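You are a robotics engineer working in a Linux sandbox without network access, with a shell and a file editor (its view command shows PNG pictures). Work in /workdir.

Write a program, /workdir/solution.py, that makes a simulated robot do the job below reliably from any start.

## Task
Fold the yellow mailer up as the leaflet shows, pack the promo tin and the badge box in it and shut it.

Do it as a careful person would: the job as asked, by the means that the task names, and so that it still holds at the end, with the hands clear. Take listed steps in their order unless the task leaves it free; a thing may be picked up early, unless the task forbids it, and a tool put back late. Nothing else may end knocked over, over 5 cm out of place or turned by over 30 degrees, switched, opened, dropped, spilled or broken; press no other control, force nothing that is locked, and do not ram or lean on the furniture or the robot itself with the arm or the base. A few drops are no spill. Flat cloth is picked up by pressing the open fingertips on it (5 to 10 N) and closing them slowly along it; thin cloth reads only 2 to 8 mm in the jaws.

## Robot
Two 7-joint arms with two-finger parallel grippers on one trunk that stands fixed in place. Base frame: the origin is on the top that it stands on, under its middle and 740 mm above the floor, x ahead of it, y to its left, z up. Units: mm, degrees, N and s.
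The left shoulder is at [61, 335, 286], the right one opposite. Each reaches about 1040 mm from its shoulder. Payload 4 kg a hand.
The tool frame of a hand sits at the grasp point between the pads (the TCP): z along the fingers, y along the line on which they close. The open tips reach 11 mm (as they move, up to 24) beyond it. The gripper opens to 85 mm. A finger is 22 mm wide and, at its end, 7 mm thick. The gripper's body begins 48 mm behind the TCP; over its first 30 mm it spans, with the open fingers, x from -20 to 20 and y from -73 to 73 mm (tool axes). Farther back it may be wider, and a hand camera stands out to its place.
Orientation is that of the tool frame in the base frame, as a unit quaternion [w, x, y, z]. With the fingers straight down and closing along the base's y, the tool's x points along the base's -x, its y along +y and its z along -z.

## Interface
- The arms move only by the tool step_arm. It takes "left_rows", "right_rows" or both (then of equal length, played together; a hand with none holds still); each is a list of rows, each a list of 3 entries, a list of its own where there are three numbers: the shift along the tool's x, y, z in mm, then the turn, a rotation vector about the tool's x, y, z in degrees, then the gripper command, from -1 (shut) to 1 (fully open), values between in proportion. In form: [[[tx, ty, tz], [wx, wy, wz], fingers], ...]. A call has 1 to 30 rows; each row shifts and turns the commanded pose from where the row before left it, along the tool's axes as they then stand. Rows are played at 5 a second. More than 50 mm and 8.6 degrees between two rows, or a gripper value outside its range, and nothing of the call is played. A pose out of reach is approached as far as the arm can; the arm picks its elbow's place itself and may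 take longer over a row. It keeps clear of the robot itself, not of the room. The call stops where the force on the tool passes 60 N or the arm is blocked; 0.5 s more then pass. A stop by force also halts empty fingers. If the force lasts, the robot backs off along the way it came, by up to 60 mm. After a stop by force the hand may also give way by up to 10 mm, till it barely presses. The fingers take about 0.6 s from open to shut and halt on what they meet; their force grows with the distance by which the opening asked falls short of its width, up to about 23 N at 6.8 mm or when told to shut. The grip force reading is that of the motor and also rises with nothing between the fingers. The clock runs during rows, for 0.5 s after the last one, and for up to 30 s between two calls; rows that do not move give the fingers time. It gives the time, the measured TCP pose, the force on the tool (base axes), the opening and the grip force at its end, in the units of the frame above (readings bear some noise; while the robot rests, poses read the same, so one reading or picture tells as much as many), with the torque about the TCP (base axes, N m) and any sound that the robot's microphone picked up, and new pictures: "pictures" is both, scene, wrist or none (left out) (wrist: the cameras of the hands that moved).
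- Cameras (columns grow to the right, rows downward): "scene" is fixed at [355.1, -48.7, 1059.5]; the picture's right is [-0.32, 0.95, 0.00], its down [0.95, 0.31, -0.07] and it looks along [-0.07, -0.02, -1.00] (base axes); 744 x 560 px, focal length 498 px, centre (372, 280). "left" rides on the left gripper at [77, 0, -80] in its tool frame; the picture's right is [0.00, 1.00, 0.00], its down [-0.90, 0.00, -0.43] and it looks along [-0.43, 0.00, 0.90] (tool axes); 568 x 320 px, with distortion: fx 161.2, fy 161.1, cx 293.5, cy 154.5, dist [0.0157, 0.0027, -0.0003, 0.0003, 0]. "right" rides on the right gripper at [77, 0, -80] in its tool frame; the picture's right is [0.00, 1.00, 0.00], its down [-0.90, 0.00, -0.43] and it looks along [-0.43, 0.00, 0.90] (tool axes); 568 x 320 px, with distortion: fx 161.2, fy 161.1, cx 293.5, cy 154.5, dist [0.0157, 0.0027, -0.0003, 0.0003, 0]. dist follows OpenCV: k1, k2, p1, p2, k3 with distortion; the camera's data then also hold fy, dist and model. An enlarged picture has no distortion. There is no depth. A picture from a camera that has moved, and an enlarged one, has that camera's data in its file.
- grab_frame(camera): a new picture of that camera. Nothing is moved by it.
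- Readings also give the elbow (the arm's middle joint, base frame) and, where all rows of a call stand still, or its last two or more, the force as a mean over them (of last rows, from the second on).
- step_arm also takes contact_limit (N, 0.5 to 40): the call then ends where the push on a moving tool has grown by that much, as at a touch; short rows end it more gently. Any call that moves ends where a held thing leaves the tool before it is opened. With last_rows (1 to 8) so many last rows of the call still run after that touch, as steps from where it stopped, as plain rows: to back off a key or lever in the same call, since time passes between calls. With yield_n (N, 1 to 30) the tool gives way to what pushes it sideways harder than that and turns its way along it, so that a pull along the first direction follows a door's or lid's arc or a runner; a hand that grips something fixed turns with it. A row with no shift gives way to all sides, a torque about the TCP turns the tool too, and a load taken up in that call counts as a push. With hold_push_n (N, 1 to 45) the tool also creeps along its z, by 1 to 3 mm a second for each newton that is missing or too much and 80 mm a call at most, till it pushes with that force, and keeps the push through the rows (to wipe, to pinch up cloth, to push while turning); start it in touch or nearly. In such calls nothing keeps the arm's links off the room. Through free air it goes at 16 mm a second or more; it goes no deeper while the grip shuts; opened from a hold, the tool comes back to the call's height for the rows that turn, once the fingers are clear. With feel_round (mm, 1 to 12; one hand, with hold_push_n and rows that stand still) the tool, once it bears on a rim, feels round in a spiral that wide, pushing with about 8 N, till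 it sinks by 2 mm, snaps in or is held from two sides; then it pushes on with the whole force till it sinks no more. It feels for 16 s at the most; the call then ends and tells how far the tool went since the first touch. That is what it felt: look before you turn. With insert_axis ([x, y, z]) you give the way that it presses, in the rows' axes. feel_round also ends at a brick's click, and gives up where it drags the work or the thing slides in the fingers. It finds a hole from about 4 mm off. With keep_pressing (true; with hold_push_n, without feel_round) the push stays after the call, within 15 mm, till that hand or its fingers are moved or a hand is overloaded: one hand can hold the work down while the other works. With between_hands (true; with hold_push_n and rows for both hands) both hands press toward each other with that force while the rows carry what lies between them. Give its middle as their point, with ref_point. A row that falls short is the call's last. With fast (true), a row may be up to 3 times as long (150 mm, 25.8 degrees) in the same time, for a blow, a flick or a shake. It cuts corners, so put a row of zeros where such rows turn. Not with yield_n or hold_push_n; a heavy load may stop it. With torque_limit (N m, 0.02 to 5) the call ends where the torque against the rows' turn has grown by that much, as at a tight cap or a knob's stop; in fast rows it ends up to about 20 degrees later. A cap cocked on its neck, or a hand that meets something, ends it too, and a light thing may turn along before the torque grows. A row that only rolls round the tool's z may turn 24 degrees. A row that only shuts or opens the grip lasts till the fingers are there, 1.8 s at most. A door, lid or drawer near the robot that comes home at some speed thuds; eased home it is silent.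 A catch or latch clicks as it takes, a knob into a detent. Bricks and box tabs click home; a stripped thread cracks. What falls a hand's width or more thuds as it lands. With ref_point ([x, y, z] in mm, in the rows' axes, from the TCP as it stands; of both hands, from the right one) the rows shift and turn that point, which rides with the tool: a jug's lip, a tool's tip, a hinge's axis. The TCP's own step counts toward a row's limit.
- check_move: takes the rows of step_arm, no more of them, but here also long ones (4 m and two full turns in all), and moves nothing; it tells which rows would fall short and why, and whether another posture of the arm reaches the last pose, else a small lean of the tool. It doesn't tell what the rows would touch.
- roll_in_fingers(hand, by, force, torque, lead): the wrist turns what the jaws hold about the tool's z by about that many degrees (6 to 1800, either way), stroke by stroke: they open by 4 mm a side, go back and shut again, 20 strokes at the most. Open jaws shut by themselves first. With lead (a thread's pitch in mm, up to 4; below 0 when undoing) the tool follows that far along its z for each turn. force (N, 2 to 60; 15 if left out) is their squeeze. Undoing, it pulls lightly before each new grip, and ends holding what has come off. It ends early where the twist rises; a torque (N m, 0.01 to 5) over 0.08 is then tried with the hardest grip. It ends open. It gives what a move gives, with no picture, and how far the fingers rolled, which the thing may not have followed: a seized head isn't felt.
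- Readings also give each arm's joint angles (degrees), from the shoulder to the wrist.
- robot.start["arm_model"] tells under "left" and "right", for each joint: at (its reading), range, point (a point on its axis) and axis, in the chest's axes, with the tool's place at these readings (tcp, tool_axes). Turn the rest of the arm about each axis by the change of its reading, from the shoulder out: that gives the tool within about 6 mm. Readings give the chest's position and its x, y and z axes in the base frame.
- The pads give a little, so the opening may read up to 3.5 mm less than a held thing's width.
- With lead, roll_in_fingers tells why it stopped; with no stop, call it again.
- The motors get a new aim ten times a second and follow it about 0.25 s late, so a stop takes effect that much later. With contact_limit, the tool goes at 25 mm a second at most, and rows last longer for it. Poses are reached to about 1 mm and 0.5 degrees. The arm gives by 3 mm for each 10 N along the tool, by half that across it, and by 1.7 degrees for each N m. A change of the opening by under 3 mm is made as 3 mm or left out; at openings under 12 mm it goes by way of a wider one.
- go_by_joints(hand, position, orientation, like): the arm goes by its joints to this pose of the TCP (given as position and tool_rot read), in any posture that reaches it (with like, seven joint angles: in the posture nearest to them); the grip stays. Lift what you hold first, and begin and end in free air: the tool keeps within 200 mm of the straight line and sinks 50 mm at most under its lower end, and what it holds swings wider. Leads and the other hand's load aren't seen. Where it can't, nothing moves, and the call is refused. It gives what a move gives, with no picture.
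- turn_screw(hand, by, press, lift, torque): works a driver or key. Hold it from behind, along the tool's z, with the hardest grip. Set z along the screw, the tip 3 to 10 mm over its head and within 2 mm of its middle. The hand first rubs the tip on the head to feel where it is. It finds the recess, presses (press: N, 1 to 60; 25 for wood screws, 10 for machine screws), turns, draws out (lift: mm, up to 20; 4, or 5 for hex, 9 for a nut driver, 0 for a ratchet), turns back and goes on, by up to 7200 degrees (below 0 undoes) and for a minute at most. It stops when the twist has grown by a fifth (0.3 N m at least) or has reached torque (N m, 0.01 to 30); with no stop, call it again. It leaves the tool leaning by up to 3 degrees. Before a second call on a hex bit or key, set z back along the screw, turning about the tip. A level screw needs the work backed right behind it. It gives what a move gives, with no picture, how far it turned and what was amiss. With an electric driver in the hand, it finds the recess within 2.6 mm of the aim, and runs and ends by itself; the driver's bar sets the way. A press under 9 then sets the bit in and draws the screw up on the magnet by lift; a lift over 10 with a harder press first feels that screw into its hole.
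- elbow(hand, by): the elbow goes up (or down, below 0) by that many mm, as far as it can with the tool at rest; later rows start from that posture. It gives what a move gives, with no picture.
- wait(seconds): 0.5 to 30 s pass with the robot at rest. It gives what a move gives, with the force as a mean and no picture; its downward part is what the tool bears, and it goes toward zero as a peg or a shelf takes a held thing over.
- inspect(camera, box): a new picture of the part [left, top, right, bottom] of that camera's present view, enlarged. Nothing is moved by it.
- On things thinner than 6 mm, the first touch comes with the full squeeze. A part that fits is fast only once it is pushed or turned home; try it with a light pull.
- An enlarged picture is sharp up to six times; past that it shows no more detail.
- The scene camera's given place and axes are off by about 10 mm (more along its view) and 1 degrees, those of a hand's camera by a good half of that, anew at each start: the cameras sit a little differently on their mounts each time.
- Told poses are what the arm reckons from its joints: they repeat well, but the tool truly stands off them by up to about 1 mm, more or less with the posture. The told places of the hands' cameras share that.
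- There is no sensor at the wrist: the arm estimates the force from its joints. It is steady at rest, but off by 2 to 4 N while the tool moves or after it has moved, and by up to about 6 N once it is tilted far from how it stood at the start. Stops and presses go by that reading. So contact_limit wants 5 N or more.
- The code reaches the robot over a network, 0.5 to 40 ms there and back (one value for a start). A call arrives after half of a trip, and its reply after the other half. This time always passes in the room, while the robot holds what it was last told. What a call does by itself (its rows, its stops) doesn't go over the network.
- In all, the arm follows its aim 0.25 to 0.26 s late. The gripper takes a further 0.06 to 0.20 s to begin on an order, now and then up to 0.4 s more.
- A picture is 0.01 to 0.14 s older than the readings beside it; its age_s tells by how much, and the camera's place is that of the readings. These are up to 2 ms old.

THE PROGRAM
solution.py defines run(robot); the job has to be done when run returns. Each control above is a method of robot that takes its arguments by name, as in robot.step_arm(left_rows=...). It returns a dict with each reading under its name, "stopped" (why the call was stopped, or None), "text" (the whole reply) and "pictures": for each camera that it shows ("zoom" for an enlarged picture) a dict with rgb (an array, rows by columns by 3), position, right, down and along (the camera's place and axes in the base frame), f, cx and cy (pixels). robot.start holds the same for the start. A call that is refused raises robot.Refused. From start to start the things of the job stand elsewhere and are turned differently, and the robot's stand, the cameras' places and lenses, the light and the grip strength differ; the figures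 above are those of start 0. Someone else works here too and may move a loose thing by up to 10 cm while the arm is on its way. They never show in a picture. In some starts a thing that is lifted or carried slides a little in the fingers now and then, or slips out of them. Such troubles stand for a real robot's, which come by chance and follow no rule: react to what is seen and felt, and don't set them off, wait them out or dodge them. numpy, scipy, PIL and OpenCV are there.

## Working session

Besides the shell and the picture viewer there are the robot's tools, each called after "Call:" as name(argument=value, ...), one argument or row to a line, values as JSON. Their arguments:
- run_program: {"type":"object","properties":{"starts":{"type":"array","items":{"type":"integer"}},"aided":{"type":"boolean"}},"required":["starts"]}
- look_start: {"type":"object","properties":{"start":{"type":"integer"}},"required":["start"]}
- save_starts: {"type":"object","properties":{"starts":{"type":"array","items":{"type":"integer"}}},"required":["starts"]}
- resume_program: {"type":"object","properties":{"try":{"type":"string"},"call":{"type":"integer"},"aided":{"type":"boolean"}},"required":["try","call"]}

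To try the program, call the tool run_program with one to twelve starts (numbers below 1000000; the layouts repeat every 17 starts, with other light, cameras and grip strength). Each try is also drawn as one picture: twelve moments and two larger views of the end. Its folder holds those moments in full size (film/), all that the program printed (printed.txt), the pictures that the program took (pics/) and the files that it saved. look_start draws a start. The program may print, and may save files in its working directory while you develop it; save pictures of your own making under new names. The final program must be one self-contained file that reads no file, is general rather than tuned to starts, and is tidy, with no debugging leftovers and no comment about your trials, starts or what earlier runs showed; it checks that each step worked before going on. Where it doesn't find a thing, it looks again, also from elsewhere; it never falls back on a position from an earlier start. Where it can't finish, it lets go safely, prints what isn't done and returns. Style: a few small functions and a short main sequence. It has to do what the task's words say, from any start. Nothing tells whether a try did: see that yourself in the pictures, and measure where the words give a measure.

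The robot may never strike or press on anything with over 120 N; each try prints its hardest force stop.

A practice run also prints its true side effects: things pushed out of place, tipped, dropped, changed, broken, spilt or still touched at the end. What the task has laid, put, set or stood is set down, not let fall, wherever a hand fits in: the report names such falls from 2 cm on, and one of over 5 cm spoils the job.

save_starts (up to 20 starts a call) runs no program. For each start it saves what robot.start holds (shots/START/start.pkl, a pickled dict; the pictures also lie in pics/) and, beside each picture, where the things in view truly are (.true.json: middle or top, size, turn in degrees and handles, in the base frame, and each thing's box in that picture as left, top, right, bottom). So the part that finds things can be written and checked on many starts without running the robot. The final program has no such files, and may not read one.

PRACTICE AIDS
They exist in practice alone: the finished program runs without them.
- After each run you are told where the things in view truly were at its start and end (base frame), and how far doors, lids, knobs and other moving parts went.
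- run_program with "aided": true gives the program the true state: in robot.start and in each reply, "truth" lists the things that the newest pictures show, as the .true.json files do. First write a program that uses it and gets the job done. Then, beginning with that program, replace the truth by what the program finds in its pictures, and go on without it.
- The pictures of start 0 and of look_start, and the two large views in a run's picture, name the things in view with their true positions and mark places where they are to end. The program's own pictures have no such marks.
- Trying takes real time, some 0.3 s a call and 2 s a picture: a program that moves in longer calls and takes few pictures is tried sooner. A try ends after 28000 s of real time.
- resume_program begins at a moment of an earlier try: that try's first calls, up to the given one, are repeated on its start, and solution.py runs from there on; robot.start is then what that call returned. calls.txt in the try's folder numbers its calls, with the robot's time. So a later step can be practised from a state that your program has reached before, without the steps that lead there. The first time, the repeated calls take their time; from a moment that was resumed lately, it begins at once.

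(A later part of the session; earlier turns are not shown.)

```bash
cd /workdir && cat src/b_see.py
```

```text
# ---------------------------------------------------------------- things

def both_sides(*half):
    return [*half, *[(x, -y) for x, y in half[::-1]]]


def blank_panels():
    """Each panel of the flat blank: its parent, its crease (outward direction, distance) and its outline."""
    panels = {
        'floor': (None, X, -59, both_sides((59, 93), (-59, 93))),
        'front wall': ('floor', X, 59, both_sides((110.5, 0), (113.7, 7.8), (121.5, 11), (121.5, 90), (59, 90))),
        'back wall': ('floor', -X, 59, both_sides((-59, 90), (-122, 90))),
        'lid': ('back wall', -X, 122, both_sides((-122, 82), (-238, 82))),
        'tuck flap': ('lid', -X, 238, both_sides((-238, 77), (-277, 77), (-290, 70), (-295.5, 58)))}
    ear = np.array([(61.4, 90), (119, 90), (119, 117), (105, 144), (61.4, 144)])
    for side in (1, -1):
        for name, parent, crease, outline in (
                ('front ear', 'front wall', 90, ear),
                ('back ear', 'back wall', 90, ear * [-1, 1]),
                ('wing', 'lid', 82, [(-124, 82), (-135, 106), (-150, 119), (-173, 135), (-210.5, 135), (-230.5, 82)]),
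                ('outer wall', 'floor', 93, [(59, 93), (59, 156.3), (-59, 156.3), (-59, 93)]),
                ('wall top', ('outer wall', side), 156.3, [(54, 156.3), (54, 163), (-54, 163), (-54, 156.3)]),
                ('inner wall', ('wall top', side), 163, [
                    (54, 163), (54, 223), (47, 226), (16, 226), (13, 223),
                    (-13, 223), (-16, 226), (-47, 226), (-54, 223), (-54, 163)])):
            panels[name, side] = parent, side * Y, crease, np.multiply(outline, [1, side])
    return panels


class Mailer:
    name, colour = 'mailer', np.array([0, 1, -1])
    plainness = 0.7  # how much a pixel of another colour tells against it
    panels = blank_panels()

    def __init__(self):
        self.pose, self.shape = np.zeros(3), dict.fromkeys(self.panels, 0.0)
        self.loose = set()  # the creases that are bent and can still move

    def fix(self, creases):
        """Note that the creases are locked at a right angle."""
        self.shape.update(dict.fromkeys(creases, 90.0))
        self.loose -= set(creases)

    def faces(self, eye=None):
        """Each panel's face toward the eye, with the creases bent by the angles in `shape`."""
        axes, origin = frame(self.pose)
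        frames, faces = {None: (axes, origin + 1.5 * Z)}, []
        for name, (parent, outward, crease, outline) in self.panels.items():
            axes, origin = frames[parent]
            bent = axes @ turn([outward[1], -outward[0], 0], self.shape[name]) if self.shape[name] else axes
            frames[name] = bent, origin + (axes - bent) @ (crease * outward)
            face = outline @ bent[:, :2].T + frames[name][1]
            faces.append(face if eye is None else face + 1.5 * np.sign((eye - face[0]) @ bent[:, 2]) * bent[:, 2])
        return faces


class Item:
    """A box whose top, and its sides down to `depth`, have one colour with print on it."""
    plainness = 0.35

    def __init__(self, name, size, corner, colour, depth):
        self.name, self.size, self.corner, self.colour, self.depth = name, size, corner, np.array(colour), depth
        self.pose, self.shape, self.loose = np.zeros(3), dict(height=0.0, pitch=0.0), set()

    def faces(self, eye=None):
        axes, origin = frame(self.pose)
        axes = axes @ turn(Y, self.shape['pitch'])
        (x, y, z), cut = np.divide(self.size, 2), self.corner
        rim = np.array([(*point, z) for point in both_sides((x, y - cut), (x - cut, y), (cut - x, y), (-x, y - cut))])
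        top = rim @ axes.T + origin + (z + self.shape['height']) * Z
        low = top - self.depth * axes[:, 2]
        return [top, *[np.array([top[k], top[k - 1], low[k - 1], low[k]]) for k in range(8)]]


def things_to_pack():
    return [Item('promo tin', size=(96, 46, 19), corner=4, colour=(-1, 0, 1), depth=6),
            Item('badge box', size=(64, 50, 20), corner=0.5, colour=(0.8, -1.2, 0.4), depth=20)]


# ---------------------------------------------------------------- seeing

class View:
    """A picture of a hand's camera. `mount` is how far that camera truly sits off its told place (mm, degrees)."""

    def __init__(self, picture, mount, width):
        self.picture, self.mount = picture, mount
        self.eye, self.rgb = np.array(picture['position']), picture['rgb'].astype(np.float32)
        self.axes = np.array([picture['right'], picture['down'], picture['along']]).T
        rows, columns = np.indices(self.rgb.shape[:2])
        x, y = abs(columns - picture['cx']) / picture['f'] - width / 240, (rows - picture['cy']) / picture['f']
        fingers = (y > 0.03) & ((x > -0.03) | (y > 0.68))
        fingers &= x < np.interp(y, [0.03, 0.3, 0.36, 1.05], [0.15, 0.25, 0.55, 1.25])
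        self.clear = np.float32(~fingers)

    def hide(self, rings):
        """Leave out what lies behind a body that is given as a row of rings."""
        for points in map(np.vstack, zip(rings, rings[1:])):
            if ((points - self.eye) @ self.axes[:, 2] > 0.3 * np.linalg.norm(points - self.eye, axis=1)).any():
                cv2.fillConvexPoly(self.clear, cv2.convexHull(np.int32(self.project(points))), 0)

    def project(self, points):
        seen = ((points - self.eye) @ self.axes - self.mount[:3]) @ turn(self.mount[3:])
        x, y = np.moveaxis(np.clip(seen[..., :2] / np.maximum(seen[..., 2:], 5), -4, 4), -1, 0)
        k1, k2, p1, p2, k3 = self.picture['dist']
        r2 = x * x + y * y
        radial = 1 + np.minimum(r2, 5) * (k1 + np.minimum(r2, 5) * (k2 + np.minimum(r2, 5) * k3))
        u, v = x * radial + 2 * p1 * x * y + p2 * (r2 + 2 * x * x), y * radial + p1 * (r2 + 2 * y * y) + 2 * p2 * x * y
        return np.stack([self.picture['cx'] + self.picture['f'] * u, self.picture['cy'] + self.picture['fy'] * v], -1)

    @staticmethod
    def sample(image, pixels):
        return cv2.remap(image, pixels.astype(np.float32) - 0.5, None, cv2.INTER_LINEAR)

    def evidence(self, thing):
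        """For each pixel: above 0 where it has the thing's colour, below where not; weak where it is dark or hidden."""
        coloured = np.clip((tint(self.rgb, thing) - 0.13) / 0.05, -thing.plainness * self.clear, 1)
        return np.float32(coloured * np.clip((self.rgb.max(2) - 40) / 110, 0.3, 1))

    def silhouette(self, thing):
        mask = np.zeros(self.rgb.shape[:2], np.float32)
        for face in thing.faces(self.eye):
            cv2.fillPoly(mask, [np.int32(8 * self.project(face) - 4)], 1, shift=3)
        return mask

    def edges(self, thing, reach):
        """Match the thing's outline to the picture's colour edges within `reach` pixels.

        Returns a function that gives the misses for the thing's state at the time, and the number of places tried.
        """
        faces = thing.faces(self.eye)
        corners, firsts = np.vstack(faces), np.cumsum([0, *map(len, faces)])
        sides = np.array([(first + k, first + (k + 1) % len(face))
                          for first, face in zip(firsts, faces) for k in range(len(face))])
        counts = (np.linalg.norm(np.diff(corners[sides], axis=1)[:, 0], axis=1) // 5).astype(int)
        ends = np.repeat(sides, counts, 0)
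        share = np.concatenate([(np.arange(n) + 0.5) / max(n, 1) for n in counts])[:, None]

        def place(corners, share):
            return self.project(corners[ends[:, 0]] * (1 - share) + corners[ends[:, 1]] * share)
        pixels = place(corners, share)
        normals = (place(corners, share + 0.01) - pixels)[:, ::-1] * [1, -1]
        normals /= np.linalg.norm(normals, axis=1)[:, None] + 1e-9
        probes = pixels[:, None] + np.array([-2.5, 2.5, 5, -5])[:, None] * normals[:, None]
        across = self.sample(self.silhouette(thing), probes)
        normals *= np.sign(across[:, :1] - across[:, 1:2])
        offsets = np.arange(-reach - 3, reach + 3.1, 0.5)
        lines = pixels[:, None] + offsets[:, None] * normals[:, None]
        outline = (abs(across[:, 0] - across[:, 1]) > 0.9) & (across[:, 2:].min(1) < 0.1)
        outline &= self.sample(self.clear, lines).min(1) > 0.9
        colours = self.sample(self.rgb, lines)
        hue = np.clip(tint(colours, thing), 0.05, 0.22)
        drop = hue[:, 3:-9] - hue[:, 9:-3] - 0.03 * abs(offsets[6:-6]) / reach
        best = drop.argmax(1)
        found = outline & (drop.max(1) > 0.06)
        level = np.take_along_axis(colours @ thing.colour, best[:, None] + np.arange(13), 1)
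        level = (level - level[:, -1:]) / np.maximum(level[:, :1] - level[:, -1:], 1)
        target = pixels + (offsets[best] + np.clip(level, 0, 1).sum(1) / 2 - 0.25)[:, None] * normals

        def misses():
            return ((place(np.vstack(thing.faces(self.eye)), share) - target) * normals).sum(1)[found]
        return misses, outline.sum()


def tint(rgb, thing):
    return rgb @ thing.colour / (rgb.sum(-1) + 25)


def search(thing, views, xs, ys, headings):
    """The pose, out of a grid, at which the thing's faces have the most of its colour."""
    axes, origin = frame(thing.pose)
    triangles = np.array([(face.mean(0), face[k - 1], face[k]) for face in thing.faces() for k in range(len(face))])
    areas = np.linalg.norm(np.cross(*np.diff(triangles, axis=1).swapaxes(0, 1)), axis=1)
    rng = np.random.default_rng(0)
    points = rng.dirichlet([1, 1, 1], (250, 1)) @ rng.choice(triangles, 250, p=areas / areas.sum())
    points = (points[:, 0] - origin) @ axes
    grid = np.array([(x, y, 0) for x in xs for y in ys])
    images = [np.dstack([cv2.GaussianBlur(view.evidence(thing), (0, 0), 2), view.clear]) for view in views]

    def score(heading):
        placed = grid[:, None] + points @ turn(Z, heading).T
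        total = sum(view.sample(image, view.project(placed)) for view, image in zip(views, images))
        return (total[..., 0] / np.maximum(total[..., 1], 1)).mean(1)
    scores = np.array([score(heading) for heading in headings])
    heading, cell = np.unravel_index(scores.argmax(), scores.shape)
    return np.array([*grid[cell, :2], headings[heading]], float)


def sweep(mailer, views, panel):
    """Set a crease to the angle that explains the pictures best; it keeps the expected angle where they don't tell."""
    expected, evidence = mailer.shape[panel], [view.evidence(mailer) for view in views]

    def score(angle):
        mailer.shape[panel] = angle
        match = sum((view.silhouette(mailer) * image).sum() for view, image in zip(views, evidence))
        return match - 2 * abs(angle - expected)
    mailer.shape[panel] = max([expected, *range(0, 121, 4)], key=score)


def fit(thing, views, mounts=(), earlier=()):
    """Adjust the thing's pose, its loose parts and the mounts till its outline lies on the pictures' edges.

    `earlier` holds pairs of a view and the thing as it stood then. Returns the share of the outline that fits.
    """
    free = sorted(thing.loose, key=str)

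    def load(values):
        thing.pose = values[:3].copy()
        thing.shape.update(zip(free, values[3:]))
        for mount, new in zip(mounts, values[3 + len(free):].reshape(-1, 6)):
            mount[:] = new
        return np.concatenate([misses() for misses, _ in matches])
    values = np.concatenate([thing.pose, [thing.shape[name] for name in free], *mounts])
    prior, spread = values.copy(), np.array([30, 30, 10] + [6] * len(free) + [4, 4, 6, 0.4, 0.4, 0.4] * len(mounts))
    for reach in (12, 8, 5, 3, 3):
        matches = [view.edges(thing, reach) for view in views] + [view.edges(then, reach) for view, then in earlier]
        misses = load(values)
        slopes = np.array([load(values + 0.1 * nudge) - misses for nudge in np.eye(len(values))]).T / 0.1
        change = np.zeros(len(values))
        for _ in range(8):
            weighted = slopes.T / (1 + ((misses + slopes @ change) / (reach / 4)) ** 2)
            change = np.linalg.solve(weighted @ slopes + np.diag(spread ** -2.0),
                                     (prior - values) / spread ** 2 - weighted @ misses)
        values += change
        misses = load(values)
    tolerance = max(1.5, 350 / np.linalg.norm(views[0].eye - frame(thing.pose)[1]))
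    return (abs(misses) < tolerance).sum() / max(sum(tried for _, tried in matches), 25)


def best_fit(thing, views, guesses):
    """Fit the thing from each guess of its pose and keep the result that matches best."""
    shape, results = dict(thing.shape), []
    for thing.pose in guesses:
        thing.shape = dict(shape)
        results.append((fit(thing, views), thing.pose, thing.shape))
    share, thing.pose, thing.shape = max(results, key=lambda result: result[0])
    return share


def table_edge(views):
    """How far ahead the table ends."""
    places = np.arange(280, 600)
    points = np.array([[(x, y, 0) for y in range(-380, 381, 10)] for x in places])
    colours = np.hstack([view.sample(view.rgb, view.project(points)) for view in views])
    seen = np.hstack([view.sample(view.clear, view.project(points)) for view in views]) > 0.99
    change = np.linalg.norm(colours[6:] - colours[:-6], axis=2) * seen[6:] * seen[:-6]
    return places[3 + np.median(change, axis=1).argmax()]
```

```bash
cd /workdir && python3 - <<'E'
import glob
for d in sorted(glob.glob('runs/06[89]_start1*')):
    L=[l.split() for l in open(d+'/calls.txt')]
    g=[(int(l[0]),float(l[1])) for l in L if l[3]=='grab_frame']
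    print(d,len(L),len(g),' '.join(f'{n}' for n,t in g))
    print('   other:',[ (l[0],l[3]) for l in L if l[3] not in('grab_frame','step_arm')])
E
```

```text
runs/068_start100 319 50 4 6 8 11 13 15 21 37 41 51 52 53 58 65 70 75 82 87 92 112 119 135 166 188 193 212 214 216 218 222 223 228 230 231 233 236 238 243 244 249 251 252 254 260 267 274 283 290 298 317
   other: [('1', 'go_by_joints'), ('2', 'go_by_joints')]
runs/068_start101 333 52 4 6 8 11 13 15 23 42 46 56 57 58 62 69 74 79 86 91 96 115 123 139 167 191 197 218 221 223 228 229 234 236 237 239 241 243 245 247 249 253 254 259 261 262 264 271 278 285 294 301 311 331
   other: [('1', 'go_by_joints'), ('2', 'go_by_joints')]
runs/068_start102 335 49 4 6 8 11 13 15 21 37 42 52 53 54 59 66 71 76 83 88 93 113 121 139 171 196 201 225 228 230 235 236 241 243 244 246 249 251 256 257 262 264 265 267 274 281 288 297 304 313 333
   other: [('1', 'go_by_joints'), ('2', 'go_by_joints')]
runs/068_start103 336 49 4 6 8 11 13 15 21 36 41 51 52 53 58 65 70 75 82 87 92 112 120 140 169 194 199 224 227 229 234 235 240 242 243 245 248 250 255 256 261 263 264 266 273 280 287 296 303 313 334
   other: [('1', 'go_by_joints'), ('2', 'go_by_joints')]
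runs/068_start104 329 49 4 6 8 11 13 15 21 37 42 52 53 54 58 65 70 75 81 86 91 110 117 136 168 190 195 217 220 222 227 228 233 235 236 238 241 243 248 249 254 256 257 259 266 273 280 289 296 307 327
   other: [('1', 'go_by_joints'), ('2', 'go_by_joints')]
runs/068_start105 330 49 4 6 8 11 13 15 24 43 48 58 59 60 65 72 77 82 89 94 99 115 122 139 171 193 199 223 225 227 232 233 238 240 241 243 245 247 252 253 258 260 261 263 270 277 284 293 300 308 328
   other: [('1', 'go_by_joints'), ('2', 'go_by_joints')]
runs/069_start106 357 53 4 6 8 11 13 15 24 41 48 65 69 79 80 81 86 93 98 103 110 115 120 137 145 161 191 213 217 240 243 245 252 254 259 260 265 267 268 270 272 274 279 280 285 287 288 290 297 304 311 320 327 335 355
   other: [('1', 'go_by_joints'), ('2', 'go_by_joints')]
runs/069_start107 360 58 4 6 8 11 13 15 22 41 45 55 56 57 61 68 73 78 85 90 95 115 122 140 171 195 201 224 227 229 236 238 245 247 248 250 252 254 256 261 262 267 269 270 272 275 277 282 283 288 290 291 293 299 306 313 322 329 337 358
   other: [('1', 'go_by_joints'), ('2', 'go_by_joints')]
runs/069_start108 326 49 4 6 8 11 13 15 22 41 45 55 56 57 61 68 73 78 85 90 95 115 122 140 165 189 195 218 220 222 226 227 232 234 235 237 240 242 247 248 253 255 256 258 264 271 278 287 294 303 324
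   other: [('1', 'go_by_joints'), ('2', 'go_by_joints')]
runs/069_start109 327 49 4 6 8 11 13 15 21 35 40 50 51 52 56 63 68 73 80 85 90 110 117 134 167 190 195 217 219 221 225 226 231 233 234 236 238 240 245 246 251 253 254 256 263 270 277 286 293 303 325
   other: [('1', 'go_by_joints'), ('2', 'go_by_joints')]
runs/069_start110 333 49 4 6 8 11 13 15 24 44 48 58 59 60 64 71 76 81 89 94 99 114 122 141 170 194 199 222 224 226 231 232 237 239 240 242 245 247 252 253 258 260 261 263 271 278 285 294 301 310 331
   other: [('1', 'go_by_joints'), ('2', 'go_by_joints')]
runs/069_start111 376 62 4 6 8 11 13 15 23 43 47 57 58 59 64 71 76 81 88 93 98 117 126 146 178 205 210 233 236 238 246 248 249 251 254 256 261 262 267 269 270 272 274 276 283 285 286 288 290 292 294 298 299 304 306 307 309 317 324 331 339 346 354 374
   other: [('1', 'go_by_joints'), ('2', 'go_by_joints')]
```

View /workdir/runs/069_start106/film.png

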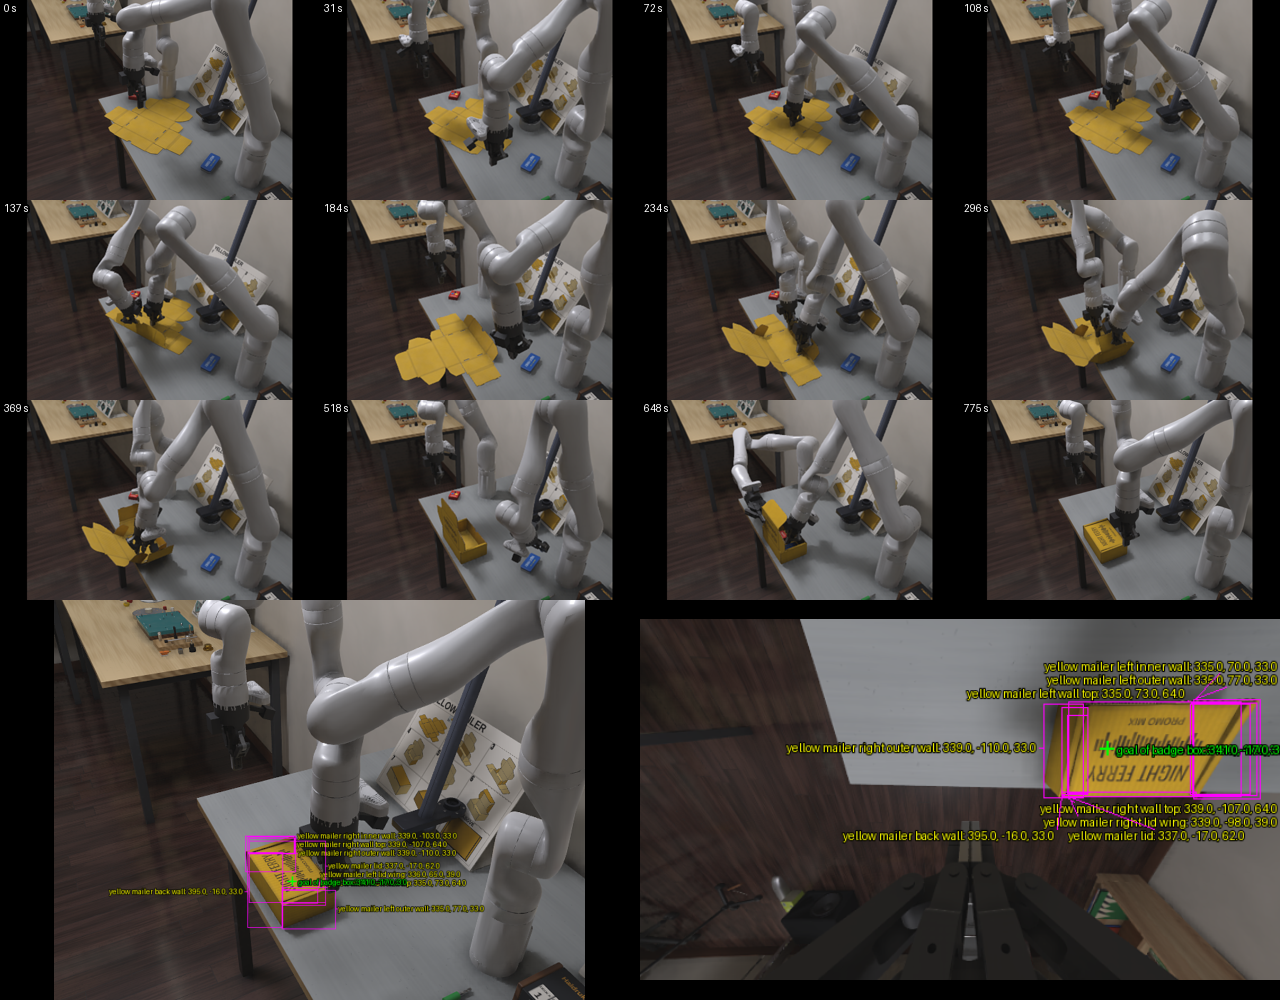

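```bash
cd /workdir && ls runs/069_start107/pics | head -8; python3 - <<'E'
import glob,cv2,numpy as np,os
def mont(run,lo,hi,out):
    L=[l.split() for l in open(f'runs/{run}/calls.txt')]
    g=[int(l[0]) for l in L if l[3]=='grab_frame']
    P=sorted(p for p in glob.glob(f'runs/{run}/pics/*.png') if not os.path.basename(p).startswith('000'))
    print(run,len(g),len(P))
    ims=[]
    for n,p in zip(g,P):
        if lo<=n<=hi:
            im=cv2.imread(p); im=cv2.resize(im,(398,224)); cv2.putText(im,f'{n} {os.path.basename(p)}',(4,16),0,.5,(0,255,255),1); ims.append(im)
    while len(ims)%4: ims.append(ims[0]*0)
    cv2.imwrite(out,np.vstack([np.hstack(ims[i:i+4]) for i in range(0,len(ims),4)]))
mont('069_start107',224,270,'pics/m107.png')
mont('069_start111',236,299,'pics/m111.png')
E
sed -n '24,42p' runs/069_start106/calls.txt
```

```text
000_left.json
000_left.png
000_right.json
000_right.png
000_scene.json
000_scene.png
006_left.json
006_left.png
069_start107 58 58
069_start111 62 62
24 72.6 s grab_frame
25 76.7 s step_arm
26 77.6 s step_arm
27 78.5 s step_arm
28 79.4 s step_arm
29 80.3 s step_arm
30 81.2 s step_arm
31 82.4 s step_arm
32 83.3 s step_arm
33 84.2 s step_arm
34 85.3 s step_arm
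35 86.6 s step_arm
36 88.7 s step_arm
37 92.2 s step_arm
38 94.5 s step_arm
39 100.8 s step_arm
40 101.7 s step_arm
41 101.8 s grab_frame
42 108.4 s step_arm
```

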